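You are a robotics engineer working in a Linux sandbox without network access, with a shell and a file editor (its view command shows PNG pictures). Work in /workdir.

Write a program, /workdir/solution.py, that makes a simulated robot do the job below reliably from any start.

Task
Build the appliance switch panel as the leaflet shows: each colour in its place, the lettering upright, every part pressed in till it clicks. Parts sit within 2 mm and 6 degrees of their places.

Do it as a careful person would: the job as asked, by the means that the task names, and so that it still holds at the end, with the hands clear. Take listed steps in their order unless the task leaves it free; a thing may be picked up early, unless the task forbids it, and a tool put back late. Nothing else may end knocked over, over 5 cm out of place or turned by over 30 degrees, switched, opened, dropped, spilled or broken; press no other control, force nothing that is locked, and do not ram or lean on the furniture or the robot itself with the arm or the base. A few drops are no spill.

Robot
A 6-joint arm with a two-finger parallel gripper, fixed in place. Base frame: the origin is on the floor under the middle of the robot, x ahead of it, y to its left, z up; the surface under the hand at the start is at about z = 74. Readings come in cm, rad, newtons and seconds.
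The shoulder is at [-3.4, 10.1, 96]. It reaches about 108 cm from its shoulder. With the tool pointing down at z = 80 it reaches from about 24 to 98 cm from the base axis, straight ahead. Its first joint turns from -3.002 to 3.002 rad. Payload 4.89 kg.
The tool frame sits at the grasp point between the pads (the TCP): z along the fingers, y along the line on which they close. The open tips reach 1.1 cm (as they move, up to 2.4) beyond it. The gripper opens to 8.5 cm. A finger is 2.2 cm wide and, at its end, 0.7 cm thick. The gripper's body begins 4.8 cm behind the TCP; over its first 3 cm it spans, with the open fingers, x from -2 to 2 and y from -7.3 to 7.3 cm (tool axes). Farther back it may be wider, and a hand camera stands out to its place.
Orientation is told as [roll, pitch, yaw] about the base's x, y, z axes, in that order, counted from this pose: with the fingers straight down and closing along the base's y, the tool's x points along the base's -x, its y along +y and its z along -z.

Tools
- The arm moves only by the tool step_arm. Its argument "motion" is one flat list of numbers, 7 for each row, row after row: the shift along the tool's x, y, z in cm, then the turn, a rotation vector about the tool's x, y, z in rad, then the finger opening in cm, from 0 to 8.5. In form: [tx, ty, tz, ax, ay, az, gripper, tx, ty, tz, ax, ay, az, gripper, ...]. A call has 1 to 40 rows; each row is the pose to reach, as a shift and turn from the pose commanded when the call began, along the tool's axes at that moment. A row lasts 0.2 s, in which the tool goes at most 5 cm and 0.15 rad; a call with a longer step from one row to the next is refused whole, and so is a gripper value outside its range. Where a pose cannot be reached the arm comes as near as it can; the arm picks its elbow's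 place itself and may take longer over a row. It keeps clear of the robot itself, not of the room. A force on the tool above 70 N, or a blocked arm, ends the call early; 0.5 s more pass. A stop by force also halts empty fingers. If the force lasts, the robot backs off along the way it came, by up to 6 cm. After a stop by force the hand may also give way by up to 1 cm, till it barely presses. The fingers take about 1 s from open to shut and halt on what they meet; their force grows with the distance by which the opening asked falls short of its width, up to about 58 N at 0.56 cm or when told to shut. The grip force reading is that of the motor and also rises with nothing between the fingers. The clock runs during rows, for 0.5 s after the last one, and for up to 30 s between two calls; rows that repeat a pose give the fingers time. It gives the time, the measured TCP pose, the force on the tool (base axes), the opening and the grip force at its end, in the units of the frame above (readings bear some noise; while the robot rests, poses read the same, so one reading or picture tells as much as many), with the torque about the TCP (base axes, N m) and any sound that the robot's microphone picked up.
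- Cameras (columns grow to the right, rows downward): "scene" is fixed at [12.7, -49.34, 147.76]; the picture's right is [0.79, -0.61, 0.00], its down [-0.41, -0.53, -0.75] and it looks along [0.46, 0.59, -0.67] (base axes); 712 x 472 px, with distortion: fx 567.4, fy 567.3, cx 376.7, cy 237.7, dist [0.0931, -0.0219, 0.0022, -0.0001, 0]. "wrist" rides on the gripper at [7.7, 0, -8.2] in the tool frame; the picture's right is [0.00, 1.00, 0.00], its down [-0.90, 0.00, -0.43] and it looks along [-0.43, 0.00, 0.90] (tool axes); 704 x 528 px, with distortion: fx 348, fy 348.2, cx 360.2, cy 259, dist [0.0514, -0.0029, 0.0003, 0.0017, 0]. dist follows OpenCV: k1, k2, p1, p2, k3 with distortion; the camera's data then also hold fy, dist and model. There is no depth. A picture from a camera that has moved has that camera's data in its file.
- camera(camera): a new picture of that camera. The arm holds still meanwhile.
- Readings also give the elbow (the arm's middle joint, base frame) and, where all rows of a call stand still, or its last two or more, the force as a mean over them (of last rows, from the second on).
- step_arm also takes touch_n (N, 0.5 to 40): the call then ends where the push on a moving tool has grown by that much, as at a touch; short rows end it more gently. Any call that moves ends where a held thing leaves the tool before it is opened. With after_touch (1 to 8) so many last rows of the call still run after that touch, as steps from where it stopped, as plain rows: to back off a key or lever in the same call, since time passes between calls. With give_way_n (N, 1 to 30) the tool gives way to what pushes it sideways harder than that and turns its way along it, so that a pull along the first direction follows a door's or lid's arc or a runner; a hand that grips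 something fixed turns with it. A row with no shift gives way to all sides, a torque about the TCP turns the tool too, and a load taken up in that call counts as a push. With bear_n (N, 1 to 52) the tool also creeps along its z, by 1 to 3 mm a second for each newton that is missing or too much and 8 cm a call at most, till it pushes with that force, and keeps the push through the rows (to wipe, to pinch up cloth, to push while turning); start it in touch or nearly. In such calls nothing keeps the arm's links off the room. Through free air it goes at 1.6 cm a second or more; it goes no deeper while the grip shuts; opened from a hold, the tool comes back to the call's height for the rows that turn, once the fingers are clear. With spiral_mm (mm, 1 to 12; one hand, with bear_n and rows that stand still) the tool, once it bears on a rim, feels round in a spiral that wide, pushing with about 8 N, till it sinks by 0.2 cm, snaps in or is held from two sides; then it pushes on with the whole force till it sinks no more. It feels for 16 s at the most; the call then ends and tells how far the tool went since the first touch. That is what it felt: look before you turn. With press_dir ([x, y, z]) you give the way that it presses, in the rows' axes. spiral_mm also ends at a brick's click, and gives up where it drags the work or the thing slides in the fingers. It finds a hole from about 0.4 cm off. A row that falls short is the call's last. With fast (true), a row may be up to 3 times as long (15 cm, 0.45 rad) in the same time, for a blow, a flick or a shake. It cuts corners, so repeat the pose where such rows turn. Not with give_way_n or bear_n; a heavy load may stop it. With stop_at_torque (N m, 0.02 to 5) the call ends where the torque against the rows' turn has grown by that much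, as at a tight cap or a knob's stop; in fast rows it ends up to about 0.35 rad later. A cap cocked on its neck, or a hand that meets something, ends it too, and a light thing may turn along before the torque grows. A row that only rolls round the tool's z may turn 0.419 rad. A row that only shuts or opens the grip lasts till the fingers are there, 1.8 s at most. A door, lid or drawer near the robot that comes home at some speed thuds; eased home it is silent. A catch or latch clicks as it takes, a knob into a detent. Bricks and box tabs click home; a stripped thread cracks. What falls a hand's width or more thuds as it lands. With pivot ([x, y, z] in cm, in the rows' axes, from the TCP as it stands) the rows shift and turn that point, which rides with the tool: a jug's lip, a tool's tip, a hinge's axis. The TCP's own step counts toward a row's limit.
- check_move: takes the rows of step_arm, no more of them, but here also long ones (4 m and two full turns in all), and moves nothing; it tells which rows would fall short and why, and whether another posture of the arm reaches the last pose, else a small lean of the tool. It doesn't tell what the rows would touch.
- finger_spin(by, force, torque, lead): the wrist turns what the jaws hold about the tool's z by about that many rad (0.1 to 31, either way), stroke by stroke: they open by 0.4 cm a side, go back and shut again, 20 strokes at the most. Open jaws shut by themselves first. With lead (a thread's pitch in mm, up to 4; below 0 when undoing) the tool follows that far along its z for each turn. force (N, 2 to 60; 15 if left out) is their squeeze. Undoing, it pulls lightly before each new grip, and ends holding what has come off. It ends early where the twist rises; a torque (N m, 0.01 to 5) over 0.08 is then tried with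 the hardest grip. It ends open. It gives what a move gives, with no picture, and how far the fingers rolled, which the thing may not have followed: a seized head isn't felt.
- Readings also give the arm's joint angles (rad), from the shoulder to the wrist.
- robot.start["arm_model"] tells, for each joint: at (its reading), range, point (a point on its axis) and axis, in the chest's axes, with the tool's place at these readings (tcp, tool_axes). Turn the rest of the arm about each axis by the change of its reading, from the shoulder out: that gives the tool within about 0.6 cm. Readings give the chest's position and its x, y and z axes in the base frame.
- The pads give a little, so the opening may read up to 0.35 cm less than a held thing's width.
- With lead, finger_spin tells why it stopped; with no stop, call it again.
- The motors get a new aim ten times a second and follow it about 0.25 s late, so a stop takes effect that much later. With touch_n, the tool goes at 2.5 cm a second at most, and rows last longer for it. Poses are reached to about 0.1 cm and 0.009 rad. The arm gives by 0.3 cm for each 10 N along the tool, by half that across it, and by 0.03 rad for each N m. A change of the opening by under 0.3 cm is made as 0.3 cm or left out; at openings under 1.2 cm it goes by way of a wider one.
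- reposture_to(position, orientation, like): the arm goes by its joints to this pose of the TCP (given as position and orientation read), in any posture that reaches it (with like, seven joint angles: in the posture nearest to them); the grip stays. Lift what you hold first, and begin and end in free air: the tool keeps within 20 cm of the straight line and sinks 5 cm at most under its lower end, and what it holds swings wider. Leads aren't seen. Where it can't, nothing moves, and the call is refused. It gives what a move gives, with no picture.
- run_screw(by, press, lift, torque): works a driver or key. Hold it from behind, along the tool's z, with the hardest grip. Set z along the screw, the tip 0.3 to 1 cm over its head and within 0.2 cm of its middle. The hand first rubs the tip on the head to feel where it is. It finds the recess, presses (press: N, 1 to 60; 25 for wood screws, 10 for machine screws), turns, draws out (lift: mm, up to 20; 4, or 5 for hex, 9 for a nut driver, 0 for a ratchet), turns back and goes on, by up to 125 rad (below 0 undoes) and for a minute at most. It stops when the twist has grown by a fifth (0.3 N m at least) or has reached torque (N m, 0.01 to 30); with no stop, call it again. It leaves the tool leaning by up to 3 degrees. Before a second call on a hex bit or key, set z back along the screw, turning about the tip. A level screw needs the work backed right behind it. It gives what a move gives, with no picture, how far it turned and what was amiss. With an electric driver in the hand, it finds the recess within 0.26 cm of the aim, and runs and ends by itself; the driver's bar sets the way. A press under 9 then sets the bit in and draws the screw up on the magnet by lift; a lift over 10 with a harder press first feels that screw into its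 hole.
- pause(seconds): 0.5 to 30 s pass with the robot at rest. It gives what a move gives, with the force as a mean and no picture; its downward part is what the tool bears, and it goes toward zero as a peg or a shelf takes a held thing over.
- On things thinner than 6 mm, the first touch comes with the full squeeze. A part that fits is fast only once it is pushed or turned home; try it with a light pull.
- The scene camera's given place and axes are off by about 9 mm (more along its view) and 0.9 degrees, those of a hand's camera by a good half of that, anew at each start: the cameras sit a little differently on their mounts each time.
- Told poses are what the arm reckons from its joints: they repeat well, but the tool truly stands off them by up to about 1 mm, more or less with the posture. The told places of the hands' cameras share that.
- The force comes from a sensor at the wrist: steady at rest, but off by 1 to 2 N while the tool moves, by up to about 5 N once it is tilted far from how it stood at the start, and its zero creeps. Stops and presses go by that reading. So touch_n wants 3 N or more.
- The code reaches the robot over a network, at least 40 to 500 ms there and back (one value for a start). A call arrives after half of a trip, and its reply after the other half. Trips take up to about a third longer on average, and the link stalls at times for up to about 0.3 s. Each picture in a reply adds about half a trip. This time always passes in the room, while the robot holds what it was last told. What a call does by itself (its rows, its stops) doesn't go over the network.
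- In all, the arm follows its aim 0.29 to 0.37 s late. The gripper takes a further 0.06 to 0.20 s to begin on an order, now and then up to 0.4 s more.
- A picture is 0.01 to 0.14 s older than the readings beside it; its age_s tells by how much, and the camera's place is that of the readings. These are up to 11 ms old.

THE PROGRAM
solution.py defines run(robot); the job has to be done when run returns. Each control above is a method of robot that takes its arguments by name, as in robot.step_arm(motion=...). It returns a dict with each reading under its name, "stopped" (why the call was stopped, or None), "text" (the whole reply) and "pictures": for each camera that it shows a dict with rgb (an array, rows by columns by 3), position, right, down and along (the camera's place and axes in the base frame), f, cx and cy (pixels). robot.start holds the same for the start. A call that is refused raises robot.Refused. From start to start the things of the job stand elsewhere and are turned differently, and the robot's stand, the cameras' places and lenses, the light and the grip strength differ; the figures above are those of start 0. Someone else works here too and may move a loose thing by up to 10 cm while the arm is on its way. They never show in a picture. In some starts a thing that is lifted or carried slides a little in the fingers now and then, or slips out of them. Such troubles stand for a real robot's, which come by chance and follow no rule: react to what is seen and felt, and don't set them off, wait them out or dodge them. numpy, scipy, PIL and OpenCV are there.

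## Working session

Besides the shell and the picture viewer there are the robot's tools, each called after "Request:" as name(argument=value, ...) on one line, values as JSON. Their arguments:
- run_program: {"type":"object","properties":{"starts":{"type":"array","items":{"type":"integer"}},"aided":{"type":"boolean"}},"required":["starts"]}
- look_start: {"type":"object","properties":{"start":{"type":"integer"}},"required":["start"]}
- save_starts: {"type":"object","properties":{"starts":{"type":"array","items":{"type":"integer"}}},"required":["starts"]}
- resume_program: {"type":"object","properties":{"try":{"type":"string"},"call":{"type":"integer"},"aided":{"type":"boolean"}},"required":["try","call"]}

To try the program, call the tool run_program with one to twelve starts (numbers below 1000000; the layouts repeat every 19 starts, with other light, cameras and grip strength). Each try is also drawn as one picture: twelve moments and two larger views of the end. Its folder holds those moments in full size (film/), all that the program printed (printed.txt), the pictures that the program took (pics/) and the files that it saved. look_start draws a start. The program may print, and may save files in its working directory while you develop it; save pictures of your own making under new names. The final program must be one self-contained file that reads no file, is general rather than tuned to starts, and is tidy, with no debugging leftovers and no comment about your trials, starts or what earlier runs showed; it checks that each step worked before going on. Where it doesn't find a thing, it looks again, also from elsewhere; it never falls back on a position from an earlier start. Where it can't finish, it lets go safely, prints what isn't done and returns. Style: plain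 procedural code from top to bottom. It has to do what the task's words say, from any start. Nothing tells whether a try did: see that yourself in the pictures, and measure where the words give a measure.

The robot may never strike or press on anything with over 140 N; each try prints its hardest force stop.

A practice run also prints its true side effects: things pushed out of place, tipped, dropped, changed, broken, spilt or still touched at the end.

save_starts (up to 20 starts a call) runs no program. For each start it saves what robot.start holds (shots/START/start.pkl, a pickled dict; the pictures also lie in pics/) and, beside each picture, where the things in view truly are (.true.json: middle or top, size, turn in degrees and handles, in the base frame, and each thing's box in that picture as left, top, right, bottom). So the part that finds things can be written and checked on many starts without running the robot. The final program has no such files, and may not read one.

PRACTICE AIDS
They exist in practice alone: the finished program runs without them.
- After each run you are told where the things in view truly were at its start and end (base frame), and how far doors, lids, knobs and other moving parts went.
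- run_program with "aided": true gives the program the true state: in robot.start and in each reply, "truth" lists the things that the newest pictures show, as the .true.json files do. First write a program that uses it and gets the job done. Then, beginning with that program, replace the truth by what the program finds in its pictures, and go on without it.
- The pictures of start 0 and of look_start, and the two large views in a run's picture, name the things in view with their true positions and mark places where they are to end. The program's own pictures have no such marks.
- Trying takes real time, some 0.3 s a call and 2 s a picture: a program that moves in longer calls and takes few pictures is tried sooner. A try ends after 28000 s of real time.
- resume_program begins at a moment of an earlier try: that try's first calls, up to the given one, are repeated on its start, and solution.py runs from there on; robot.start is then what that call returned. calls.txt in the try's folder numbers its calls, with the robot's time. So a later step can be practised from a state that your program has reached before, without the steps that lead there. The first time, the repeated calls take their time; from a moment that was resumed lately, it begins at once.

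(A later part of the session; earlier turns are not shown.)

```bash
cd /workdir && cat src/f_clear.py src/g_look.py src/h_handle.py
```

```text
# ---------------------------------------------------------------- keeping clear

def hand_balls(opening):
    """Rows (x, y, z, radius) that cover the hand, in the tool frame."""
    inner, heights = opening / 2, finger_reach(opening) - np.arange(0, 4, 0.75)
    finger = np.vstack([lattice([-1.1, -0.4, 0.4, 1.1], [inner, inner + 0.75], heights, [0]),
                        lattice([-0.8, 0, 0.8], [inner + 1.45], heights - 0.2, [0]),
                        [[0, inner + 1.4, heights[0] - 5.4, 1.9], [0, 5.3, -7, 2], [0, 2, -7, 2.2]]])
    body = lattice([0], [0], [-11, -15, -19], [4.3])
    others = [[8.2, 0, -8.8, 2.6], [4.5, 0, -9, 2.6], [-4.6, 0, -8.3, 2.6], [0, 0, -24, 6.5]]
    return np.vstack([finger, finger * [1, -1, 1, 1], body, others])


def obstacles(but=None):
    """A box around each solid of each known thing: inverse poses and half sizes."""
    frames, halves = [], []
    for thing in state["fixed"] + state["loose"]:
        if thing is not but:
            for body in SHAPES[thing["name"]]["solids"]:
                frames.append(inv(thing["pose"] @ pose(middle(body))))
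                halves.append(np.ptp(body["corners"], axis=0) / 2)
    return np.reshape(frames, (-1, 4, 4)), np.reshape(halves, (-1, 1, 3))


def distances(points, blocks):
    """From each point to the nearest obstacle."""
    frames, halves = blocks
    outside = np.abs(points @ frames[:, :3, :3].transpose(0, 2, 1) + frames[:, None, :3, 3]) - halves
    return (norm(np.maximum(outside, 0)) + np.minimum(outside.max(-1), 0)).min(0, initial=99)


def clearance(T, opening, blocks, load=()):
    """The least gap from arm, hand and load (points in the tool frame) to an obstacle, and to the table."""
    q = joints_for(T)
    if q is None:
        return -9, -9
    hand, joints = hand_balls(opening), forward(q)[1]
    arm = np.vstack([joints[4], np.linspace(joints[3], joints[2], 5)])
    points = np.vstack([apply(T, hand[:, :3]), arm, apply(T, np.reshape(load, (-1, 3)))])
    radii = np.r_[hand[:, 3], np.full(len(arm), 7), np.zeros(len(load))]
    return (distances(points, blocks) - radii).min(), (points[:, 2] - radii).min() - TABLE


def load_points():
    if state["held"] is None:
        return ()
    points = SHAPES[state["held"]["name"]]["samples"][:, 0]
    return apply(state["held"]["pose"], points[::1 + len(points) // 100])


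def raised(T, height):
    return shifted(T, Z * max(0, height - T[2, 3]))


def route(target, opening):
    """The corners of a low, free way to the target that rises and sinks only straight up and down."""
    start, blocks, load = state["aim"], obstacles(), load_points()
    axis = state["arm"]["points"][0]
    for height in min(start[2, 3], target[2, 3]) + np.array([0, 2, 4, 6, 9, 12, 16, 21, 27]):
        A, B = raised(start, height), raised(target, height)
        halfway = between(A, B, 5)
        halfway = halfway[(len(halfway) - 1) // 2]
        outward = unit((halfway[:3, 3] - axis) * [1, 1, 0])
        for corners in ([A, B], [A, shifted(halfway, 12 * outward), B], [A, shifted(halfway, -12 * outward), B]):
            rows = [T for a, b in zip(corners, corners[1:]) for T in between(a, b, 2)]
            gaps = (clearance(T, opening, blocks, load) for T in rows[len(rows) // 2:] + rows[:len(rows) // 2])
            if all(gap > 1 and height_gap > 4.3 for gap, height_gap in gaps):
                return corners
    raise Stuck("no free way")


def go(*targets, **options):
    if not move(*targets, **options):
        raise Stuck(state["reply"]["stopped"])


def travel(target, opening=None):
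    """Goes to a pose in free air."""
    true_up()
    corners = route(target, max(state["reply"]["width"], opening or 0))
    if corners[0][2, 3] > state["aim"][2, 3] + 0.1 and opening not in (None, state["opening"]):
        go(corners[0])
    go(*corners, target, target, opening=opening)


def rise(by):
    """Straight up, or as nearly so as the arm reaches."""
    inward = -unit((state["tool"][:3, 3] - state["arm"]["points"][0]) * [1, 1, 0])
    ends = [shifted(state["aim"], Z * by + inward * back) for back in (0, 0.5, 1, 2)]
    go(next((T for T in ends if joints_for(T) is not None), ends[-1]), step=2)


# ---------------------------------------------------------------- keeping track of the table

def place(thing):
    return apply(thing["pose"], middle(SHAPES[thing["name"]]))


def apart(a, b):
    return norm((a - b)[..., :2])


def without(view, things, margin=1):
    return block_out(view, [piece for thing in things for piece in outlines(thing["name"], thing["pose"])], margin)


def take_view():
    view = make_view(state["robot"].camera(camera="wrist")["pictures"]["wrist"], state["reply"]["width"])
    if state["cast"] is None:
        state["cast"] = colour_cast(view)
    return {**view, "evidence": colour_evidence(view)}


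def view_pose(point, distance, yaw, pitch):
    """The tool pose from which the hand camera faces a point."""
    camera = pose(point, rot(Z * yaw) @ rot(Y * pitch * DEG) @ DOWN @ state["mount"][:3, :3])
    return camera @ pose(-Z * distance) @ inv(state["mount"])


def look_at(point, distance, turn=0.0):
    """A view of a point from about that far, with the hand turned about so much from facing outward."""
    blocks = obstacles()
    for farther, aside, pitch in lattice([0, 4, 9], [turn, 0, 0.8, -0.8], [10, 0, -10, -20]):
        T = view_pose(point, distance + farther, 0.8 * bearing(point) + aside, pitch)
        gap, height = clearance(T, 8.5, blocks)
        if gap > 2 and height > 5:
            travel(T, 8.5)
            return take_view()
    raise Stuck("no place to look from")


def find_box():
    """Finds the box, and from several views of it the camera's true place on the hand."""
    for x, y, z in ((48, 5, 112), (52, -12, 110), (52, 22, 110), (60, 5, 110)):
        state.update(skew=np.zeros(6), cast=None, fixed=[])
        travel(pose((x, y, z), rot(Y * 10 * DEG) @ DOWN), 8.5)
        view = take_view()
        box = search_flat([view], BOX, np.array([x + 14, y, TABLE + 1.5]), 35)
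        seen = best_shift(view, BOX, box, 1.2, np.arange(-2, 2.1))
        if fit_pose([view], BOX, seen, [0.5, 0.5, 0.5, 0.02, 0.02, 0.03])[1] < 0.52:
            continue
        state["fixed"], views = [{"name": "box", "pose": box}], []
        for yaw, pitch, distance in ((0, 0, 27), (90, 0, 19), (150, 8, 24), (0, 28, 21), (-90, 0, 19), (-45, -20, 22)):
            T = view_pose(box[:3, 3] + 3 * Z, distance, yaw * DEG, pitch)
            if joints_for(T) is not None:
                travel(T)
                views.append(take_view())
        state["box"], match = calibrate(views, box)
        if match > 0.7:
            state["fixed"] = [{"name": "box", "pose": state["box"]}]
            return
    raise Stuck("the box was not found")


def forget(thing):
    state["loose"] = [other for other in state["loose"] if other is not thing]


def note_plate(views, name, centre, span):
    """Looks for the frame or the cover and enters it in the map."""
    others = [thing for thing in state["fixed"] if thing["name"] != "stand"]
    others += [thing for thing in state["loose"] if thing["name"] in PLATES and thing["name"] != name]
    plate = find_plate([without(view, others) for view in views], name, centre, span)
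    if plate["match"] < 0.6 or plate["sight"] < 0.3:
        return []
    state["loose"] = [thing for thing in state["loose"] if thing["name"] != name] + [plate]
    stands = [thing for thing in state["fixed"] if thing["name"] == "stand"]
    if plate["pose"][2, 3] > TABLE + 0.6 and all(apart(place(stand), place(plate)) > 12 for stand in stands):
        state["fixed"].append({"name": "stand", "pose": pose([*place(plate)[:2], TABLE], state["box"][:3, :3])})
    return [plate]


def name_pale_modules():
    """The dimmer and the fan module differ only in that the dimmer's head is lighter."""
    pale = sorted((thing for thing in state["loose"] if "lights" in thing), key=lambda thing: -np.mean(thing["lights"]))
    wanted = not any(thing["name"] == "dimmer" for thing in state["fixed"])
    for thing in pale:
        lighter = thing is pale[0] and (len(pale) > 1 or np.mean(thing["lights"]) > 0.36)
        thing["name"] = "dimmer" if wanted and lighter else "fan"


def lamp_contrast(view, T):
    """Positive if a rocker's white lamp is at the +x end, negative if it is at the other."""
    patch = lattice(np.linspace(0.55, 0.75, 3), np.linspace(-0.35, 0.35, 9), [1.4])
    ends = [sample(view["image"], pixels(view, apply(T, patch * [end, 1, 1]))).min(-1) for end in (1, -1)]
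    return np.percentile(ends[0], 30) - np.percentile(ends[1], 30)


def upright(thing):
    return thing["pose"][2, 2] > 0.9


def note_small_parts(view, centre, reach, close=False):
    """Enters the parts that a view shows in the map; a close view also strikes out what has gone."""
    view = without(view, state["fixed"] + [thing for thing in state["loose"] if thing["name"] in PLATES])
    found = small_parts(view, centre, reach)
    earlier = [thing for thing in state["loose"] if thing["name"] in SMALL]
    for part in found:
        twins = [old for old in earlier if apart(place(old), place(part)) < 1.8]
        earlier = [old for old in earlier if not any(old is twin for twin in twins)]
        if twins and part["sight"] < min(0.8, twins[0]["sight"]):
            continue
        for twin in twins:
            forget(twin)
            if "lights" in part:
                part["lights"] += twin.get("lights", [])
            if upright(part) and part["pose"][:3, 0] @ twin["pose"][:3, 0] < 0:
                part["pose"] = spun(part["pose"], np.pi)
        if part["name"] in ROCKERS and upright(part) and lamp_contrast(view, part["pose"]) < 0:
            part["pose"] = spun(part["pose"], np.pi)
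        state["loose"].append(part)
    for old in earlier:
        if close and apart(place(old), centre) < reach - 2 and share_in_sight(view, old["name"], old["pose"]) > 0.85:
            forget(old)
    name_pale_modules()
    return found


def survey():
    """Looks over the whole table around the box, each time from other places."""
    count = state["surveys"] = state["surveys"] + 1
    offset = np.array([[0, 0, 0], [4, 10, 0], [-6, -10, 0]])[(count - 1) % 3]
    box, views = state["box"][:3, 3], []
    for x, y in ((-16, -36), (-16, -12), (-16, 12), (-16, 36), (13, 36), (13, 12), (13, -12), (13, -36)):
        point = box + offset + [x, y, 0]
        try:
            views.append((look_at(point, 34, 0.35 * (count - 1) - 0.3 * bearing(point)), point))
        except Stuck:
            continue
    if not views:
        raise Stuck("the table cannot be seen")
    if count == 1:
        leaflet = search_flat([view for view, _ in views], LEAFLET_FOOT, box, 40, (-24, 25))
        state["fixed"].append({"name": "leaflet", "pose": leaflet})
    for name in reversed(PLATES):
        if not any(thing["name"] == name for thing in state["fixed"]):
            note_plate([view for view, _ in views], name, box, 50)
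    for view, point in views:
        note_small_parts(view, point, 26)


def locate(name):
    """A loose part of that name, freshly seen from close by."""
    surveys = 0
    for attempt in range(12):
        known = [thing for thing in state["loose"] if thing["name"] == name]
        if not known:
            if surveys == 3:
                break
            surveys += 1
            survey()
            continue
        guess = min(known, key=lambda thing: apart(place(thing), state["tool"][:3, 3]) + 100 * (thing["sight"] < 0.8))
        centre, turn = place(guess), (0, 0, 0.9, -0.9)[attempt % 4]
        if name in PLATES:
            found = note_plate([look_at(centre, 27, turn)], name, centre, 12)
        else:
            found = note_small_parts(look_at(centre, 20, turn), centre, 11, close=True)
        for part in found:
            if part["name"] == name and part["sight"] > 0.7 and apart(place(part), centre) < 5:
                if any(part is thing for thing in state["loose"]):
                    return part
        forget(guess)
        if not any(part["name"] == name for part in found):
            view = look_at(centre, 34, turn + 0.5)
            if name in PLATES:
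                note_plate([view], name, centre, 20)
            else:
                note_small_parts(view, centre, 22)
    raise Stuck("it was not found")


# ---------------------------------------------------------------- picking and placing

def grip_pose(tips, closing, approach, width):
    """The tool pose with the fingertips about a point, closed to that width."""
    return pose(tips - approach * finger_reach(width), np.c_[np.cross(closing, approach), closing, approach])


def poses_alike(part):
    """The part's pose, and for a round part others that look the same."""
    if part["name"] not in ROUND:
        return [part["pose"]]
    if abs(part["pose"][2, 2]) > 0.9:
        return [spun(part["pose"], angle) for angle in np.arange(0, 180, 20) * DEG]
    return [spun(part["pose"], np.arctan2(-part["pose"][2, 0], part["pose"][2, 1]))]


def fitting_grips(part):
    """Grips from straight above an upright part, with which it can be put in its place."""
    hold = FITTING[part["name"]]
    for T in poses_alike(part):
        for side in (1, -1):
            tool = T @ grip_pose(np.array(hold["tips"]), side * X, -Z, hold["width"])
            yield {"tool": tool, "part": T, "width": hold["width"], "cost": 0}


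def widest(name, axis):
    """A part's width along one of its axes, and the middle of the place where it is that wide."""
    corners = SHAPES[name]["corners"]
    along = corners @ axis
    ends = [corners[np.abs(along - end) < 0.015] for end in (along.min(), along.max())]
    return np.ptp(along), np.mean([(end.min(0) + end.max(0)) / 2 for end in ends], 0)


def leaning_grip(name, T, closing, lean, turn):
    """A grip across one of the part's level axes that leans about that axis, after which the part
    can be set down turned by so much about it. The fingertips stay off the table both times."""
    width, centre = widest(name, closing)
    up = unit(T[2, :3] - closing * (T[2, :3] @ closing))
    approach = rot(closing * lean) @ -up
    tips = centre + 0.45 * approach
    for above in (up, rot(-closing * turn) @ up):
        lowest = tips @ above - 1.1 * abs(np.cross(closing, approach) @ above)
        tips = tips + above * max(0, (SHAPES[name]["corners"] @ above).min() + 0.25 - lowest)
    rest = resting(SHAPES[name], rot(-closing * turn) @ up)
    return {"tool": T @ grip_pose(tips, closing, approach, width), "part": T, "width": width, "rest": rest}


def level_axes(T, axes):
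    return [side * axis for axis in axes for side in (1, -1) if abs(T[2, :3] @ axis) < 0.3]


def turning_grips(part):
    """Grips that lean toward the part's top, so that a quarter turn brings the top further up.
    A low part, which leaves the hand less room to lean, is let go a little short of that."""
    name = part["name"]
    short = 0 if name in MODULES else 10 * DEG
    for T in poses_alike(part):
        for closing in level_axes(T, (X, Y)):
            for way in (1, -1):
                if (rot(-closing * way * np.pi / 2) @ T[2, :3])[2] < T[2, 2] + 0.5:
                    continue
                for degrees in (30, 36, 43, 50, 57):
                    grip = leaning_grip(name, T, closing, -way * degrees * DEG, way * np.pi / 2)
                    rest = standing(SHAPES[name], grip["rest"][:3, :3] @ rot(-closing * way * short))
                    balls = hand_balls(grip["width"])[-7:]
                    room = min((apply(tool, balls[:, :3])[:, 2] - balls[:, 3]).min()
                               for tool in (rest @ inv(T) @ grip["tool"], shifted(grip["tool"], -Z * TABLE)))
                    if room > 0.7:
                        yield {**grip, "rest": rest, "cost": -0.3 * min(room, 2)}


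def shifting_grips(part):
    """Grips with which a part can be moved just as it lies."""
    for T in poses_alike(part):
        for closing in level_axes(T, (X, Y, Z)):
            for degrees in (0, 15, -15, 30, -30):
                grip = leaning_grip(part["name"], T, closing, degrees * DEG, 0)
                grip["cost"] = abs(degrees) / 50 + 0.5 * abs(closing[2])
                yield grip
                if degrees == 0:
                    tips = grip["tool"] @ pose(Z * finger_reach(grip["width"]))
                    for tilt in (10 * DEG, -10 * DEG):
                        tool = tips @ pose(-0.3 * Z, rot(X * tilt)) @ pose(-Z * finger_reach(grip["width"]))
                        yield {**grip, "tool": tool, "cost": grip["cost"] + 1.5}


def swing(A, B):
    return norm(lean_and_yaw(A) - lean_and_yaw(B))


def best_grip(part, grips):
    """The grip, of those given, that leaves the hand most room; None if none leaves enough."""
    blocks, options = obstacles(but=part), []
    for grip in grips:
        if joints_for(shifted(grip["tool"], 5 * Z)) is None:
            continue
        for play, cost in ((1.4, 0), (0.9, 0.6)):
            gap = clearance(grip["tool"], grip["width"] + play, blocks)[0]
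            if gap > (0.05 if part["name"] in PLATES else 0.25):
                cost += grip["cost"] - min(gap, 1.2) + 0.05 * swing(grip["tool"], state["aim"])
                options.append((cost, {**grip, "opening": grip["width"] + play, "gap": gap}))
    return min(options, key=lambda option: option[0])[1] if options else None


def next_grip(part):
    """The grip that gets on with the job: for fitting if the part is upright, else for turning it."""
    return best_grip(part, fitting_grips(part) if upright(part) else turning_grips(part))


def feel_down(target, force=5, fine=0.3, last=1.2):
    """Straight down to a pose, in fine steps for the last part; False if something is touched on the way."""
    true_up()
    rows = between(state["aim"], raised(target, min(state["aim"][2, 3], target[2, 3] + last)), 0.5)
    return move(*rows, *between(rows[-1], target, fine), target, touch_n=force)


def pick(part, grip):
    """Takes hold of a part and lifts it. One that is to be fitted is first viewed between the fingers."""
    tool, model = grip["tool"], SHAPES[part["name"]]
    travel(shifted(tool, 5 * Z), grip["opening"])
    if not feel_down(tool):
        if state["tool"][2, 3] > tool[2, 3] + 0.25:
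            raise Stuck("the fingers met something")
        go(shifted(state["aim"], 0.15 * Z))
    go(state["aim"], opening=0)
    if abs(state["reply"]["width"] - grip["width"] + 0.04) > (0.3 if "rest" in grip else 0.18):
        raise Stuck("the fingers did not close on it")
    held = {**part, "pose": inv(tool) @ grip["part"]}
    held["pose"][[0, 2], 3] = (inv(state["tool"]) @ grip["part"])[[0, 2], 3]
    if "rest" not in grip:
        view = take_view()
        held["pose"][0, 3] = fit_in_hand(view, model, held["pose"], [0.1, 0.08, 0.02, 0.003, 0.003, 0.01])[0][0, 3]
        held["look"] = as_seen(view, model, view["tool"] @ held["pose"])
    forget(part)
    state["held"] = held
    rise(4)
    check_hold(grip["width"])


def check_hold(width):
    if state["reply"]["width"] < width - 0.5:
        raise Stuck("it slipped out of the fingers")


def release(play):
    """Opens the fingers by so much and lifts the hand clear; returns the part as it was left."""
    held, state["held"] = state["held"], None
    part = held and {**held, "pose": state["tool"] @ held["pose"]}
    go(state["aim"], opening=state["reply"]["width"] + play)
    rise(5)
    return part


def landing(rest, shunned):
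    """A tool pose that sets the held part on a free spot of the table, lying as in rest."""
    held, blocks, here = state["held"], obstacles(), state["tool"][:3, 3]
    box = state["box"][:3, 3] * [1, 1, 0] + Z * TABLE
    spots = box + lattice(np.arange(-27, 16, 3), np.arange(-42, 43, 3), [0])
    room = distances(spots + 0.5 * Z, blocks) - radius(SHAPES[held["name"]])
    reach = apart(spots, state["arm"]["points"][0])
    crossing = (apart(np.linspace(here, spots, 12), box) < 11).mean(0)
    costs = apart(spots, here) + 100 * crossing + 6 * np.maximum(0, 5 - room) + 2 * np.maximum(0, reach - 68)
    for spot in shunned:
        room[apart(spots, spot) < 8] = 0
    usable = (room > 2) & (reach > 36) & (reach < 80)
    for spot in spots[usable][np.argsort(costs[usable])]:
        tools = [spun(pose(spot), yaw) @ rest @ inv(held["pose"]) for yaw in np.arange(0, 360, 20) * DEG]
        for tool in sorted(tools, key=lambda tool: swing(tool, state["aim"])):
            if clearance(tool, state["reply"]["width"] + 1.4, blocks)[0] < 1.5 or joints_for(shifted(tool, 7 * Z)) is None:
                continue
            grip = next_grip({**held, "pose": tool @ held["pose"]})
            if grip and grip["gap"] > 1:
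                return tool
    raise Stuck("no free spot to set it down")


def put_down(rest):
    """Sets the held part down on a free spot of the table."""
    shunned, width = [], state["reply"]["width"]
    while len(shunned) < 4:
        tool = landing(rest, shunned)
        travel(shifted(tool, 4.5 * Z))
        check_hold(width)
        feel_down(shifted(tool, -0.3 * Z), force=4, fine=0.2)
        check_hold(width)
        if state["tool"][2, 3] < tool[2, 3] + 0.8:
            break
        shunned.append(tool[:3, 3])
        rise(4)
    state["loose"].append(release(1.4))


def make_room(part):
    """Moves a part that cannot be gripped as needed to a better spot, or else one of its neighbours."""
    near = [thing for thing in state["loose"] if thing is part or thing["name"] in SMALL
            and apart(place(thing), place(part)) < radius(SHAPES[part["name"]]) + 6]
    for thing in sorted(near, key=lambda thing: apart(place(thing), place(part))):
        grip = best_grip(thing, shifting_grips(thing))
        if grip:
            pick(thing, grip)
            return put_down(grip["rest"])
    raise Stuck("the fingers cannot get at it")


def fetch(name):
    """Gets a part of that name into the hand, held for fitting."""
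    for _ in range(6):
        part = locate(name)
        grip = next_grip(part)
        if grip is None:
            make_room(part)
            continue
        pick(part, grip)
        if upright(part):
            return
        put_down(grip["rest"])
    raise Stuck("it could not be set upright")
```

```bash
cd /workdir && cat src/i_seat.py dev/hook.py dev/resume.py dev/env.py dev/log.sh
```

```text
# ---------------------------------------------------------------- fitting parts

def panel_shape():
    """The box with all that is fitted in it so far, as one shape."""
    solids = list(BOX["solids"])
    for thing in state["fixed"]:
        if "home" in thing:
            home = np.array(thing["home"])
            for body in SHAPES[thing["name"]]["solids"]:
                edges, planes = body["edges"].copy(), body["planes"].copy()
                edges[:, :2] += home
                planes[:, 3] += planes[:, :3] @ home
                solids.append({**body, "corners": body["corners"] + home, "edges": edges, "planes": planes})
    return shape(solids, 0.4)


def find_held(view):
    """The held part's pose in the tool frame and its match. It may have slid or swung between the pads."""
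    model, expected = state["held"]["look"], state["held"]["pose"]
    options = [fit_in_hand(view, model, expected, [0.08, 0.01, 0.06, 0.002, 0.01, 0.003])]
    for degrees in (0, 8, -8, 18, -18) if options[0][1] < 0.75 else ():
        T = view["tool"] @ nudged(expected, np.r_[0, 0, 0, Y * degrees * DEG])
        T = inv(view["tool"]) @ best_shift(view, model, T, 0.9, (-0.5, 0, 0.5))
        T[1, 3] = expected[1, 3]
        T, match = fit_in_hand(view, model, T, [0.3, 0.01, 0.3, 0.002, 0.08, 0.003])
        options.append((T, match - 0.15))
    return max(options, key=lambda option: option[1])


def line_up(home, panel):
    """Hovers over the part's place and works out, from part and panel in one picture, the tool pose
    that takes it home."""
    held = state["held"]
    name, box, width = held["name"], state["box"], state["reply"]["width"]
    turns = (0,) if name in MODULES + ("frame",) else (0, np.pi)
    turn = min(turns, key=lambda turn: swing(spun(box @ pose(home), turn) @ inv(held["pose"]), state["aim"]))
    goal = spun(box @ pose(home), turn) @ inv(held["pose"])
    travel(shifted(goal, Z * FITTING[name]["hover"]))
    for _ in range(3):
        check_hold(width)
        view = take_view()
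        held["pose"], match = find_held(view)
        view = block_out(view, outlines(name, view["tool"] @ held["pose"]), 3)
        box, panel_match = fit_pose([view], panel, state["box"], [0.12, 0.12, 0.08, 0.002, 0.002, 0.005])
        if match < 0.35 or panel_match < 0.35:
            raise Stuck("part and panel could not be made out together")
        earlier, goal = goal, spun(box @ pose(home), turn) @ inv(held["pose"])
        if norm(lean_and_yaw(goal)[:2]) > 8 * DEG or abs(apply(held["pose"], FITTING[name]["tips"])[2] - finger_reach(width)) > 0.35:
            raise Stuck("it has slid in the fingers")
        change = difference(goal, earlier)
        if norm(change[:3]) < 0.4 and norm(change[3:]) < 3 * DEG:
            break
        go(*[shifted(goal, Z * FITTING[name]["hover"])] * 2, touch_n=6)
    return goal


def clicked():
    return "snap" in state["heard"] or "click" in state["heard"]


def push(lowest, limit):
    """Pushes down in small steps till a click, till the force reaches the limit, or till the tool has
    sunk to the lowest height; then eases off."""
    for _ in range(12):
        if clicked() or state["reply"]["wrist_force"][2] > limit or state["tool"][2, 3] < lowest:
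            break
        if not move(shifted(state["aim"], -0.35 * Z), step=0.18):
            break
    move(raised(state["aim"], state["tool"][2, 3]), step=0.5)


def press_home(name, home):
    """Presses on a part with the shut fingertips. If it hangs on its seat's rim, rubs it round till it drops in."""
    goal = state["box"] @ pose(home) @ grip_pose(SHAPES[name]["corners"][:, 2].max() * Z, Y, -Z, 0)
    inside = goal[2, 3] + FITTING[name]["inside"]
    travel(shifted(goal, 4 * Z), 0)
    feel_down(shifted(goal, -0.2 * Z), fine=0.2, last=FITTING[name]["rim"] + 0.6)
    for sizes in (np.linspace(0.05, 0.2, 24), np.linspace(0.2, 0.35, 36)):
        if state["tool"][2, 3] > inside:
            centre = pose([*goal[:2, 3], state["aim"][2, 3]], goal[:3, :3])
            circles = [shifted(centre, rot(Z * 30 * DEG * i) @ X * size) for i, size in enumerate(sizes)]
            move(*circles, centre, centre, bear_n=4)
    if state["tool"][2, 3] < inside:
        push(goal[2, 3] - 0.3, 52)
    rise(4)


def insert(home, panel):
    """Puts the held part in its place and presses it in till it clicks."""
    name = state["held"]["name"]
    rim, inside = FITTING[name]["rim"], FITTING[name]["inside"]
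    depth = 0.85 if name == "cover" else -0.1  # the fingers in the cover's windows must stay off the rockers
    for attempt in range(3):
        goal = line_up(home, panel)
        state["heard"] = ""
        feel_down(shifted(goal, Z * depth), force=7, fine=0.15, last=rim + 0.35 - depth)
        check_hold(FITTING[name]["width"])
        height = state["tool"][2, 3] - goal[2, 3]
        if height < (rim + 0.15 if name == "cover" else inside):
            break
        if attempt and height < rim + 0.3:
            move(state["aim"], state["aim"], bear_n=22, spiral_mm=3)
            if clicked() or state["tool"][2, 3] - goal[2, 3] < inside:
                break
        rise(1.5)
    else:
        raise Stuck("it does not go into its seat")
    if name != "cover":
        push(goal[2, 3] - 0.12, 38)
    part = release(0.7)
    state["loose"].append(part)
    if not clicked():
        press_home(name, home)
    if not clicked():
        raise Stuck("it did not click")
    forget(part)
    state["fixed"].append({"name": name, "pose": state["box"] @ pose(home), "home": home})


def recover():
    """After a step that failed: sets down what is held, or notes where it fell, and lifts the hand."""
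    held = state["held"]
    state["aim"] = state["tool"]
    if held and state["reply"]["width"] > 0.8:
        rise(3)
        put_down(resting(SHAPES[held["name"]], (state["tool"] @ held["pose"])[2, :3]))
    elif held:
        state["held"] = None
        spot = state["tool"][:3, 3] * [1, 1, 0] + Z * (TABLE + 1)
        state["loose"].append({**held, "pose": pose(spot), "sight": 1})
        rise(3)
    else:
        release(1.2 if state["opening"] == 0 else 0)


def fit_part(name, home):
    """Fetches and fits one part, with fresh tries after mishaps."""
    panel = panel_shape()
    for attempt in range(1, TRIES + 1):
        try:
            if attempt > 1:
                recover()
            fetch(name)
            return insert(home, panel)
        except (Stuck, state["robot"].Refused):
            if attempt == TRIES:
                raise


def withdraw():
    """Lets go of whatever is still held and takes the hand up, clear of the work."""
    with suppress(Stuck, state["robot"].Refused):
        recover()
    with suppress(Stuck, state["robot"].Refused):
        if state["held"]:
            feel_down(pose([*state["tool"][:2, 3], TABLE], state["tool"][:3, :3]))
            release(1.4)
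        travel(pose((48, state["tool"][1, 3] / 2, TABLE + 28), DOWN), 8.5)


def run(robot):
    tool, picture = reported_pose(robot.start), robot.start["pictures"]["wrist"]
    camera = pose(picture["position"], np.c_[picture["right"], picture["down"], picture["along"]])
    state.update(robot=robot, reply=robot.start, tool=tool, aim=tool, opening=8.5, heard="", held=None,
                 mount=inv(tool) @ camera, fixed=[], loose=[], surveys=0)
    read_arm_model(robot.start)
    steps = list(STEPS)
    try:
        find_box()
        survey()
        while steps:
            fit_part(*steps[0])
            steps.pop(0)
    except (Stuck, robot.Refused) as error:
        print(f"Stopped at the {steps[0][0]}: {error}. Not fitted: {', '.join(name for name, _ in steps)}.")
    withdraw()


# ======== dev hook
import pickle as _pk, time as _tm, traceback as _tb
np.set_printoptions(precision=2, suppress=True, linewidth=200)
_N = {'pic': 0, 'calls': 0, 'dump': 0}
def _p(*a): print(f"[{state['reply'].get('time',0):.0f} p{_N['pic']}]", *a, file=open('log.txt', 'a'))
def _d(D): return np.r_[D[:3], D[3:] / DEG].round(2)
def _rel(T): return (T[:3, 3] - state['box'][:3, 3]).round(2) if 'box' in state else T[:3, 3]
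def _wrap(name):
    def deco(f):
        old = globals()[name]
        globals()[name] = lambda *a, **k: f(old, *a, **k)
    return deco
def _dump(tag, view, **more):
    _N['dump'] += 1
    v = {k: x for k, x in view.items() if k not in ('image', 'evidence', 'free')}
    v['rgb'] = cv2.imencode('.png', v['rgb'])[1]
    st = {k: x for k, x in state.items() if k not in ('robot', 'reply')}
    _pk.dump(dict(view=v, state=st, width=state['reply']['width'], **more), open(f"d{_N['pic']:03d}_{tag}.pkl", 'wb'))
@_wrap('take_view')
def _(f):
    _N['pic'] += 1; v = f(); _N['view'] = v
    if 'box' in state: _dump('view', v, truth=_N.get('truth'))
    return v
@_wrap('move')
def _(f, *a, **k):
    _N['calls'] += 1; r = f(*a, **k); R = state['reply']
    if R.get('heard') not in (None, 'snap') or (not r and 'as was asked' not in R['stopped']) or 'bear_n' in k: _p('    move', R.get('heard'), R['stopped'], 'F', R['wrist_force'], 'w', R['width'], _rel(state['tool']))
    h = state['held']; t = h and _true(h['name'], state['tool'][:3, 3], R.get('truth'))
    if t:
        rel = apply(inv(state['tool']), t['centre']); old = h.setdefault('_rel', rel); h['_n'] = h.get('_n', 0) + 1
        if norm(rel - old) > 0.22 and h['name'] not in ROUND and R['wrist_force'][2] < 6:
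            _p('    SLID', h['name'], rel - old, 'tilt', t['tilt'], 'call', h['_n'], 'at', _rel(state['tool']), 'w', R['width']); h['_rel'] = rel
    return r
def _true(name, c, truth):
    key = {'earth block': 'earth', 'neutral block': 'neutral', 'fuse': 'fuse module'}.get(name, name)
    return min((t for t in truth or [] if key in t['name']), key=lambda t: norm(t['centre'] - c), default=None)
@_wrap('as_seen')
def _(f, view, model, T):
    m = f(view, model, T); _N['look'] = (len(m['samples']), len(visible_edges(view, model, inv(view['eye']) @ T)[0])); return m
@_wrap('find_box')
def _(f):
    f(); _p('box', state['box'][:3, 3], _d(state['skew']))
@_wrap('survey')
def _(f):
    f(); _p('survey', [(t['name'], *_rel(t['pose'])[:2].round().astype(int).tolist()) for t in state['loose'] + state['fixed'] if 'home' not in t])
@_wrap('locate')
def _(f, name):
    n = _N['pic']; t = f(name); _p(' locate', name, _rel(t['pose']), 'up', t['pose'][2, :3], 'match %.2f sight %.2f' % (t['match'], t['sight']), np.array(t.get('lights', [])), 'pics', _N['pic'] - n); return t
@_wrap('pick')
def _(f, part, g):
    try: f(part, g)
    finally: _p(' pick', part['name'], (lean_and_yaw(g['tool']) / DEG).round(), 'w %.2f/%.2f open %.1f' % (state['reply']['width'], g['width'], g['opening']), 'rest' in g)
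@_wrap('feel_down')
def _(f, T, **k):
    r = f(T, **k)
    if not r: _p('   touch', _d(difference(state['tool'], T)), 'F', state['reply']['wrist_force'])
    return r
@_wrap('find_held')
def _(f, view):
    e = state['held']['pose']; T, m = f(view); c = apply(view['tool'] @ T, middle(SHAPES[state['held']['name']])); tr = [t for t in [_true(state['held']['name'], c, _N.get('truth'))] if t]
    _p('  held', _d(difference(T, e)), 'match %.2f' % m, _N['look'], [(view['tool'][:3, :3].T @ (t['centre'] - c), t['yaw'], t['tilt']) for t in tr]); return T, m
@_wrap('line_up')
def _(f, home, panel):
    g = f(home, panel); _N['goal'] = g; P = g @ state['held']['pose']; _p('  panel', (_rel(P) - home).round(2), 'lean', (lean_and_yaw(g) / DEG).round(1)); return g
@_wrap('push')
def _(f, lowest, limit):
    m = globals()['move']; L = [(round(state['tool'][2, 3] - lowest, 2), state['reply']['wrist_force'])]
    def mm(*a, **k):
        r = m(*a, **k); L.append((round(state['tool'][2, 3] - lowest, 2), state['reply']['wrist_force'][2])); return r
    globals()['move'] = mm; a = state['tool']
    try: f(lowest, limit)
    finally: globals()['move'] = m
    _p('  push', str(L).replace('np.float64', '').replace(' ', ''), 'click' if clicked() else 'NOCLICK', _d(difference(state['tool'], _N.get('goal', a)))[:2], state['reply']['wrist_force'])
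@_wrap('recover')
def _(f):
    _p(' RECOVER held', state['held'] and state['held']['name'], state['reply']['width'], _rel(state['tool'])); f()
@_wrap('fit_part')
def _(f, name, home):
    _p('STEP', name); return f(name, home)
def _init(self, *a): _p(' STUCK', *a, [x.name for x in _tb.extract_stack()[-9:-1] if x.name not in ('_', '<lambda>')])
Stuck.__init__ = _init
@_wrap('run')
def _(f, robot):
    t = _tm.time()
    class R:
        def __getattr__(self, k): return getattr(robot, k)
        def camera(self, **k):
            r = robot.camera(**k); _N['truth'] = r.get('truth'); return r
    try: f(R())
    finally: _p('END calls', _N['calls'], 'real', round(_tm.time() - t), 'cpu', round(_tm.process_time()), state['reply'].get('stops so far'))
"""resume.py RUN DUMP CODEFILE: a solution that takes its state from a dump, then runs the code."""
import sys,glob,pickle,base64,zlib
run,n,code=sys.argv[1:]
d=pickle.load(open(glob.glob(f'/workdir/runs/{run}/d{int(n):03d}_*.pkl')[0],'rb'))
src=''.join(open(f).read() for f in sorted(glob.glob('/workdir/src/[a-z]_*.py')))
src+=f'''
import base64,zlib,pickle
def run(robot):
    state.update(pickle.loads(zlib.decompress(base64.b64decode({base64.b64encode(zlib.compress(pickle.dumps(d['state'])))!r}))))
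    tool = reported_pose(robot.start)
    state.update(robot=robot, reply=robot.start, tool=tool, aim=tool, heard="")
'''+''.join('    '+l for l in open(code))+'\n'+open('/workdir/dev/hook.py').read()
open('/workdir/solution.py','w').write(src)
import sys,time,glob; sys.path.insert(0,'/workdir/dev')
for f in sorted(glob.glob('/workdir/src/[a-z]_*.py')): exec(compile(open(f).read(),f,'exec'))
from dl import *; from mont import mont
np.set_printoptions(precision=3,suppress=True,linewidth=170)
def overlay(view,items,s=2,box=None,col=(255,0,255),dim=False):
    im=cv2.resize(np.ascontiguousarray(view['rgb'][...,::-1]),None,fx=s,fy=s,interpolation=cv2.INTER_CUBIC); A=[]
    if dim:
        m=cv2.resize(view['free'].astype('u1'),im.shape[1::-1])==0; im[m]=im[m]*0.6+np.array([80,40,0])
    for sh,T in items:
        _E,uv,n=visible_edges(view,sh,inv(view['eye'])@T); A.append(uv)
        for u in uv: cv2.circle(im,tuple((((u+.5)*s-.5)*16).astype(int)),10,col,-1,cv2.LINE_AA,4)
    if box:
        A=np.vstack(A); m=((A.min(0)+A.max(0))/2*s).astype(float) if len(A) else (0,0)
        im=cv2.getRectSubPix(im,box,tuple(m))
    return im
NAMES={'cable grommet':'grommet','earth terminal block':'earth block','neutral terminal block':'neutral block','grid frame':'frame','cover plate':'cover','fuse carrier':'carrier','control knob':'knob'}
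def truth_pose(t):
    n=NAMES.get(t['name'],t['name'].split()[0]); c=np.array(t['centre'],float); y=t['yaw']*DEG
    if n not in SHAPES: return None
    z=SHAPES[n]['corners'][:,2]
    if 'module' in t['name']: R=rot(Z*y)@rot(Y*-87.5*DEG)@rot(Z*90*DEG); c[2]=75.24
    else: R=rot(Z*(y+90*DEG)); c[2]=74+z.max()/2+(1.2 if n in('frame','cover') else 0)
    return n,pose(c-R[:,2]*(z.min()+z.max())/2,R)
def truths(d):
    out=[]
    for tr in [d['start']['truth']]+[s[3] for s in d['shots']]:
        for t in tr:
            r=truth_pose(t)
            if r and not any(r[0]==n and norm(r[1][:3,3]-T[:3,3])<1 for n,T in out): out.append(r)
    return out
CAL=pickle.load(open('/workdir/dev/cal.pkl','rb'))
def use(k):
    d=load(k); state.update(mount=d['mount'],skew=CAL[k][0],box=CAL[k][1]); return d
def ortho(v,T,half,s=40,z=0,grid=True):
    hx,hy=half if np.ndim(half) else (half,half)
    a=np.arange(-hx,hx,1/s); b=np.arange(-hy,hy,1/s); P=lattice(-a,-b,[z]).reshape(len(a),len(b),3)
    im=np.ascontiguousarray(sample(v['rgb'],pixels(v,apply(T,P)))[...,::-1])
    if grid:
        for i in range(-int(hx),int(hx)+1):
            for j in range(-int(hy),int(hy)+1): cv2.circle(im,(int((hy-j)*s),int((hx-i)*s)),2 if i%5==0 and j%5==0 else 1,(255,0,255),-1)
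    return im
def dump(run,n):
    f=glob.glob(f'/workdir/runs/{run}/d{n:03d}_*.pkl')[0]; d=pickle.load(open(f,'rb')); state.update(d['state']); state['reply']={'width':d['width']}
    d['view']['rgb']=cv2.imdecode(d['view']['rgb'],1); v=make_view(d['view'],d['width']); v['evidence']=colour_evidence(v); return v
def crop(v,p,size=110,s=4,items=(),gamma=1):
    v={**v,'rgb':(255*(v['rgb']/255.)**gamma).astype('u1')}
    im=overlay(v,items,s); u=(pixels(v,np.array(p,float))+.5)*s-.5
    return cv2.getRectSubPix(im,(size*s,size*s),tuple(u))
#!/bin/sh
# odd events of runs
for d in "$@"; do echo "== $d"; grep -E "SLID|STUCK|RECOVER|NOCLICK|  move |Stopped at|END|survey|Traceback|Error|pics ([2-9]|[1-9][0-9])" /workdir/runs/$d/log.txt | tail -n +2 | sed 's/; the commanded pose.*one//; s/(\(\-\?[0-9.]*\))/\1/g' | cut -c1-${W:-190}; done
```

```bash
cd /workdir && grep -n -A25 "^import base64" solution.py | cut -c1-200; ls runs; ls dev; tail -5 runs/016_start32/calls.txt | cut -c1-200; grep -n -B8 -A8 pop runs/016_start32/printed.txt | cut -c1-220
```

```text
1500:import base64,zlib,pickle
1501-def run(robot):
1502-    state.update(pickle.loads(zlib.decompress(base64.b64decode(b'eJytW3tcTGkfz9RMV6mEyjaSRbptF2KVnqNiMBYlhKWmmppUM5npIpRc0m3cT1aK3UgUCrklzTNEbSRSii4yW5lK6bLaXErv6ca7XieZ9zx/zPmc5zzne77f7/P7neeZ85
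1503-    tool = reported_pose(robot.start)
1504-    state.update(robot=robot, reply=robot.start, tool=tool, aim=tool, heard="")
1505-    state.update(held=None, opening=8.5, loose=[])
1506-    for name, home in [STEPS[i] for i in (14, 15, 16, 13, 9, 10, 11, 12, 5, 6, 7, 8)]:
1507-        state['heard'] = ''; _p('PRESS', name); press_home(name, home); _p('HEARD', state['heard'].replace('None', '').split())
1508-
1509-
1510-
1511-# ======== dev hook
1512-import pickle as _pk, time as _tm, traceback as _tb
1513-np.set_printoptions(precision=2, suppress=True, linewidth=200)
1514-_N = {'pic': 0, 'calls': 0, 'dump': 0}
1515-def _p(*a): print(f"[{state['reply'].get('time',0):.0f} p{_N['pic']}]", *a, file=open('log.txt', 'a'))
1516-def _d(D): return np.r_[D[:3], D[3:] / DEG].round(2)
1517-def _rel(T): return (T[:3, 3] - state['box'][:3, 3]).round(2) if 'box' in state else T[:3, 3]
1518-def _wrap(name):
1519-    def deco(f):
1520-        old = globals()[name]
1521-        globals()[name] = lambda *a, **k: f(old, *a, **k)
1522-    return deco
1523-def _dump(tag, view, **more):
1524-    _N['dump'] += 1
1525-    v = {k: x for k, x in view.items() if k not in ('image', 'evidence', 'free')}
002_start0
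003_start0
004_start0
005_start0
006_start1
006_start5
007_start2
007_start3
007_start4
007_start6
007_start7
007_start8
008_start10
008_start11
008_start12
008_start13
008_start14
008_start15
008_start16
008_start17
008_start18
008_start19
008_start9
009_start0
010_start0
011_start20
011_start21
011_start22
011_start23
011_start24
011_start25
012_start21
013_start21
013_start24
014_start24
015_start24
016_start20
016_start21
016_start26
016_start27
016_start28
016_start29
016_start30
016_start31
016_start32
016_start33
016_start34
016_start35
base.py
build.sh
cal.pkl
collect.py
dl.py
e1.py
e2.py
e3.py
env.py
g1.py
g2.py
g3.py
g4.py
geo.py
he.pkl
hook.py
leaf.pkl
log.sh
mk_leaf.py
mont.py
plan.py
refit.py
resume.py
t1.py
t2.py
t3.py
t4.py
tri.py
vis.py
478 996.6 s step_arm
479 998.0 s step_arm
480 999.0 s step_arm
481 1000.4 s step_arm
482 1005.2 s step_arm
158-[903 p76]    touch [ 0.03 -0.01  0.34 -0.   -0.   -0.12] F [0.2, 0.5, 0.3]
159-[908 p76]   push [((0.44),[0.2,0.5,0.3]),((0.42),9.4),((0.4),17.1),((0.31),22.5),((0.32),0.4)] click [-0.02  0.42] [0.0, 0.4, 0.4]
160-[909 p76] STEP knob
161-[913 p77]  locate knob [-13.36   0.97   0.09] up [0. 0. 1.] match 0.89 sight 1.00 [] pics 1
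162-[922 p78]  pick knob [ 0. -0. 10.] w 2.09/2.10 open 3.5 False
163-[926 p79]   held [-0.    0.   -0.   -0.    0.01  0.  ] match 1.00 (36, 46) [(array([-0.05,  0.01, -0.03]), 16.0, 0)]
164-[926 p79]   panel [0.01 0.   0.02] lean [ 0.   0.  89.8]
165-[929 p79]    touch [ 0.01  0.    0.26 -0.18 -0.02 -0.19] F [0.0, 0.2, 0.6]
166:[934 p79]     move snap, pop None F [-8.4, -0.4, 32.6] w 2.09 [-3.06  3.75  9.7 ]
167-[935 p79]   push [((0.28),[0.0,0.2,0.6]),((0.27),7.5),((0.26),17.6),((0.25),24.6),((0.11),32.6),((0.12),0.8)] click [ 0.03 -0.01] [-0.5, 0.3, 0.8]
168-[938 p79] STEP knob
169-[942 p80]  locate knob [ 6.6  48.06  0.09] up [0. 0. 1.] match 0.94 sight 1.00 [] pics 1
170-[952 p81]  pick knob [ 0. -0. 32.] w 2.09/2.10 open 3.5 False
171-[956 p81]     SLID knob [-34.31  32.3    5.15] tilt 0 call 2 at [-3.06  1.26 11.92] w 2.09
172-[956 p82]   held [-0.  0. -0.  0. -0.  0.] match 0.80 (45, 46) [(array([-2.52, -0.01,  2.21]), 16.0, 0)]
173-[956 p82]   panel [-0.02 -0.02  0.01] lean [ 0.1  0.  89.9]
174-[960 p82]     SLID knob [-0.01 -0.03 -1.99] tilt 0 call 3 at [-3.09  1.24  9.93] w 2.09
```

Request:
resume_program(try="016_start32", call=482, aided=true)

```text
start 32: the program ran to its end; ended at 1199 s after 123 calls; force stops 0; side effects: none; picture: runs/017_start32/film.png
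truly, at the start (base frame, cm): cable grommet middle [71.3, 34.7, 75.0], turned -127.0 degrees; cable grommet middle [74.0, 29.1, 75.0], turned 69.0 degrees; earth terminal block middle [56.0, 25.0, 74.7], turned -96.0 degrees; neutral terminal block middle [72.9, 45.8, 74.7], turned -168.0 degrees; grid frame middle [56.5, 41.0, 75.6], turned -90.0 degrees; oven switch module middle [36.4, -10.4, 75.2], turned 115.0 degrees; hob switch module middle [50.2, -14.2, 75.2], turned 28.0 degrees; fridge switch module middle [64.6, -25.7, 75.2], turned -172.0 degrees; dishwasher switch module middle [71.1, 1.2, 75.2], turned 59.0 degrees; dimmer module middle [59.0, -18.1, 75.2], turned -20.0 degrees; fan module middle [34.9, 3.2, 75.2], turned -91.0 degrees; microwave switch module middle [71.8, 19.2, 75.2], turned 126.0 degrees; fuse module middle [52.0, -22.4, 75.2], turned -146.0 degrees; cover plate middle [73.5, -12.0, 75.6], turned -90.0 degrees; fuse carrier middle [71.1, 12.9, 74.9], turned 88.0 degrees; control knob middle [44.1, 12.0, 74.7], turned -64.0 degrees
truly, at the end (base frame, cm): grid frame middle [57.5, 11.0, 79.1], turned -90.0 degrees; oven switch module middle [60.6, 14.8, 79.3], turned -90.0 degrees; hob switch module middle [60.6, 12.3, 79.3], turned -90.0 degrees; fridge switch module middle [60.6, 9.7, 79.3], turned -90.0 degrees; dishwasher switch module middle [60.6, 7.2, 79.3], turned -90.0 degrees; dimmer module middle [54.4, 14.8, 79.6], turned -90.0 degrees; fan module middle [54.4, 12.3, 79.6], turned -90.0 degrees; microwave switch module middle [54.4, 9.8, 79.3], turned -90.0 degrees; fuse module middle [54.4, 7.2, 79.1], turned -90.0 degrees; cover plate middle [57.5, 11.0, 80.1], turned -90.0 degrees; fuse carrier middle [54.4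, 7.2, 80.6], turned 90.0 degrees; control knob middle [54.4, 14.8, 81.5], turned 16.0 degrees; control knob middle [54.4, 12.3, 81.5], turned 166.0 degrees; leaflet middle [90.1, 21.4, 87.3], turned -92.0 degrees
```

```bash
cd /workdir && cut -c1-230 runs/017_start32/log.txt; grep -A22 "STEP cover" runs/016_start32/printed.txt | cut -c1-230 | head -20
```

```text
[1005 p0] PRESS knob
[1022 p0]   push [((0.29),[-0.9,0.4,4.0]),((0.27),12.3),((0.25),22.5),((0.24),30.0),((0.26),37.8),((0.24),47.6),((0.23),55.2),((0.3),1.3)] NOCLICK [ 0.04 -0.01] [-0.7, 0.7, 1.3]
[1023 p0] HEARD []
[1023 p0] PRESS knob
[1028 p0]    touch [ 0.07  0.04  0.21 -0.12  0.11 -0.07] F [0.4, -0.2, 0.2]
[1038 p0]   push [((0.31),[0.4,-0.2,0.2]),((0.3),7.3),((0.27),17.1),((0.25),25.0),((0.24),32.4),((0.22),42.6),((0.21),50.2),((0.2),57.7),((0.29),3.2)] NOCLICK [0.01 0.  ] [-0.6, -0.2, 3.2]
[1039 p0] HEARD []
[1039 p0] PRESS carrier
[1045 p0]    touch [-0.    0.01  0.25 -0.12  0.11 -0.07] F [-0.1, 0.1, 0.4]
[1055 p0]   push [((0.35),[-0.1,0.1,0.4]),((0.34),7.6),((0.33),17.8),((0.32),25.4),((0.3),35.6),((0.29),43.2),((0.28),50.6),((0.27),60.7),((0.33),2.7)] NOCLICK [ 0.04 -0.02] [-0.8, 0.1, 2.7]
[1056 p0] HEARD []
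[1056 p0] PRESS cover
[1062 p0]    touch [ 0.03  0.02  0.21 -0.12  0.11 -0.07] F [0.0, -0.3, 0.1]
[1066 p0]   push [((0.31),[0.0,-0.3,0.1]),((0.3),7.5),((0.3),17.4),((0.3),25.2),((0.32),0.5)] click [ 0.04 -0.01] [-0.4, -0.4, 0.5]
[1068 p0] HEARD ['snap']
[1068 p0] PRESS dimmer
[1073 p0]    touch [ 0.03 -0.    0.79 -0.12  0.11 -0.07] F [-0.5, 0.3, 0.4]
[1079 p0]     move pop None F [-10.2, 0.0, 43.0] w 0.0 [-3.04  3.74 10.5 ]
[1083 p0]   push [((0.89),[-0.5,0.3,0.4]),((0.87),7.3),((0.85),17.6),((0.83),25.1),((0.82),32.9),((0.8),43.0),((0.79),50.3),((0.78),57.5),((0.86),3.4)] NOCLICK [ 0.02 -0.01] [-1.1, 0.3, 3.4]
[1084 p0] HEARD ['pop']
[1084 p0] PRESS fan
[1090 p0]    touch [-0.07  0.03  0.77  0.17 -0.29 -0.07] F [0.1, 0.1, 0.7]
[1100 p0]   push [((0.87),[0.1,0.1,0.7]),((0.85),7.1),((0.83),17.5),((0.83),29.3),((0.82),29.7),((0.81),43.2),((0.8),50.6),((0.79),57.8),((0.89),1.6)] NOCLICK [0.04 0.01] [-0.5, 0.1, 1.6]
[1101 p0] HEARD []
[1101 p0] PRESS microwave
[1107 p0]    touch [ 0.05 -0.04  0.28 -0.12  0.06 -0.01] F [0.1, 0.8, 0.9]
[1112 p0]   push [((0.38),[0.1,0.8,0.9]),((0.35),10.3),((0.34),18.2),((0.34),26.2),((0.38),3.2)] click [-0.01  0.  ] [-0.7, 0.6, 3.2]
[1113 p0] HEARD ['snap']
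[1113 p0] PRESS fuse
[1118 p0]    touch [ 0.03  0.03  1.13 -0.12  0.06 -0.01] F [-0.4, -0.1, 0.5]
[1128 p0]   push [((1.23),[-0.4,-0.1,0.5]),((1.22),7.7),((1.21),17.8),((1.19),25.3),((1.18),35.7),((1.18),43.2),((1.17),50.9),((1.15),60.7),((1.22),2.8)] NOCLICK [-0.01  0.02] [-1.2, 0.0, 2.8]
[1130 p0] HEARD []
[1130 p0] PRESS oven
[1136 p0]    touch [ 0.02 -0.02  0.29 -0.06  0.11 -0.07] F [-0.1, 0.0, 1.0]
[1146 p0]   push [((0.39),[-0.1,0.0,1.0]),((0.37),7.2),((0.35),17.2),((0.34),24.1),((0.31),33.6),((0.31),40.8),((0.3),48.1),((0.3),57.4),((0.36),3.2)] NOCLICK [-0.01 -0.01] [-0.4, 0.0, 3.2]
[1147 p0] HEARD []
[1147 p0] PRESS hob
[1153 p0]    touch [ 0.02 -0.01  0.27 -0.12  0.11 -0.01] F [-0.1, 0.3, 0.8]
[1163 p0]   push [((0.37),[-0.1,0.3,0.8]),((0.35),7.1),((0.33),16.9),((0.32),24.3),((0.33),31.5),((0.33),41.1),((0.32),48.5),((0.32),58.1),((0.37),1.5)] NOCLICK [-0.02  0.03] [-0.2, 0.2, 1.5]
[1164 p0] HEARD []
[1164 p0] PRESS fridge
[1170 p0]    touch [-0.02  0.03  0.27 -0.12  0.06 -0.01] F [-0.2, 0.1, 0.3]
[1180 p0]   push [((0.37),[-0.2,0.1,0.3]),((0.35),7.0),((0.33),16.8),((0.32),24.1),((0.31),33.7),((0.31),41.1),((0.3),48.3),((0.3),57.9),((0.36),2.9)] NOCLICK [0.   0.02] [-0.9, 0.3, 2.9]
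[1181 p0] HEARD []
[1181 p0] PRESS dishwasher
[1187 p0]    touch [ 0.04  0.02  0.29 -0.12  0.11 -0.01] F [-0.2, 0.3, 0.7]
[1198 p0]   push [((0.39),[-0.2,0.3,0.7]),((0.37),9.9),((0.35),17.0),((0.34),24.3),((0.3),34.0),((0.3),41.5),((0.29),48.6),((0.29),58.1),((0.35),3.4)] NOCLICK [-0.01  0.01] [-0.7, 0.5, 3.4]
[1199 p0] HEARD []
[1199 p0] END calls 123 real 219 cpu 1 None
[852 p72] STEP cover
[857 p73]  locate cover [ 16.   -23.     1.26] up [0. 0. 1.] match 0.85 sight 1.00 [] pics 1
[867 p73]  STUCK the fingers did not close on it ['run', 'fit_part', 'fetch', 'pick']
[867 p73]  pick cover [  0.  -0. -90.] w 0.00/3.06 open 4.5 False
[867 p73]  RECOVER held None 0.0 [ 16.13 -23.44   4.33]
[875 p74]  locate cover [ 17.69 -23.01   1.26] up [0. 0. 1.] match 0.87 sight 1.00 [] pics 1
[886 p75]  pick cover [  0.  -0. -90.] w 3.02/3.06 open 4.5 False
[890 p76]   held [ 0.    0.    0.    0.02 -0.02 -0.  ] match 0.99 (191, 194) [(array([ 0.02,  0.05, -0.05]), -90.0, 0)]
[890 p76]   panel [ 0.05 -0.01  0.04] lean [  0.   -0.  -90.1]
[903 p76]    touch [ 0.03 -0.01  0.34 -0.   -0.   -0.12] F [0.2, 0.5, 0.3]
[908 p76]   push [((0.44),[0.2,0.5,0.3]),((0.42),9.4),((0.4),17.1),((0.31),22.5),((0.32),0.4)] click [-0.02  0.42] [0.0, 0.4, 0.4]
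[909 p76] STEP knob
[913 p77]  locate knob [-13.36   0.97   0.09] up [0. 0. 1.] match 0.89 sight 1.00 [] pics 1
[922 p78]  pick knob [ 0. -0. 10.] w 2.09/2.10 open 3.5 False
[926 p79]   held [-0.    0.   -0.   -0.    0.01  0.  ] match 1.00 (36, 46) [(array([-0.05,  0.01, -0.03]), 16.0, 0)]
[926 p79]   panel [0.01 0.   0.02] lean [ 0.   0.  89.8]
[929 p79]    touch [ 0.01  0.    0.26 -0.18 -0.02 -0.19] F [0.0, 0.2, 0.6]
[934 p79]     move snap, pop None F [-8.4, -0.4, 32.6] w 2.09 [-3.06  3.75  9.7 ]
[935 p79]   push [((0.28),[0.0,0.2,0.6]),((0.27),7.5),((0.26),17.6),((0.25),24.6),((0.11),32.6),((0.12),0.8)] click [ 0.03 -0.01] [-0.5, 0.3, 0.8]
[938 p79] STEP knob
```

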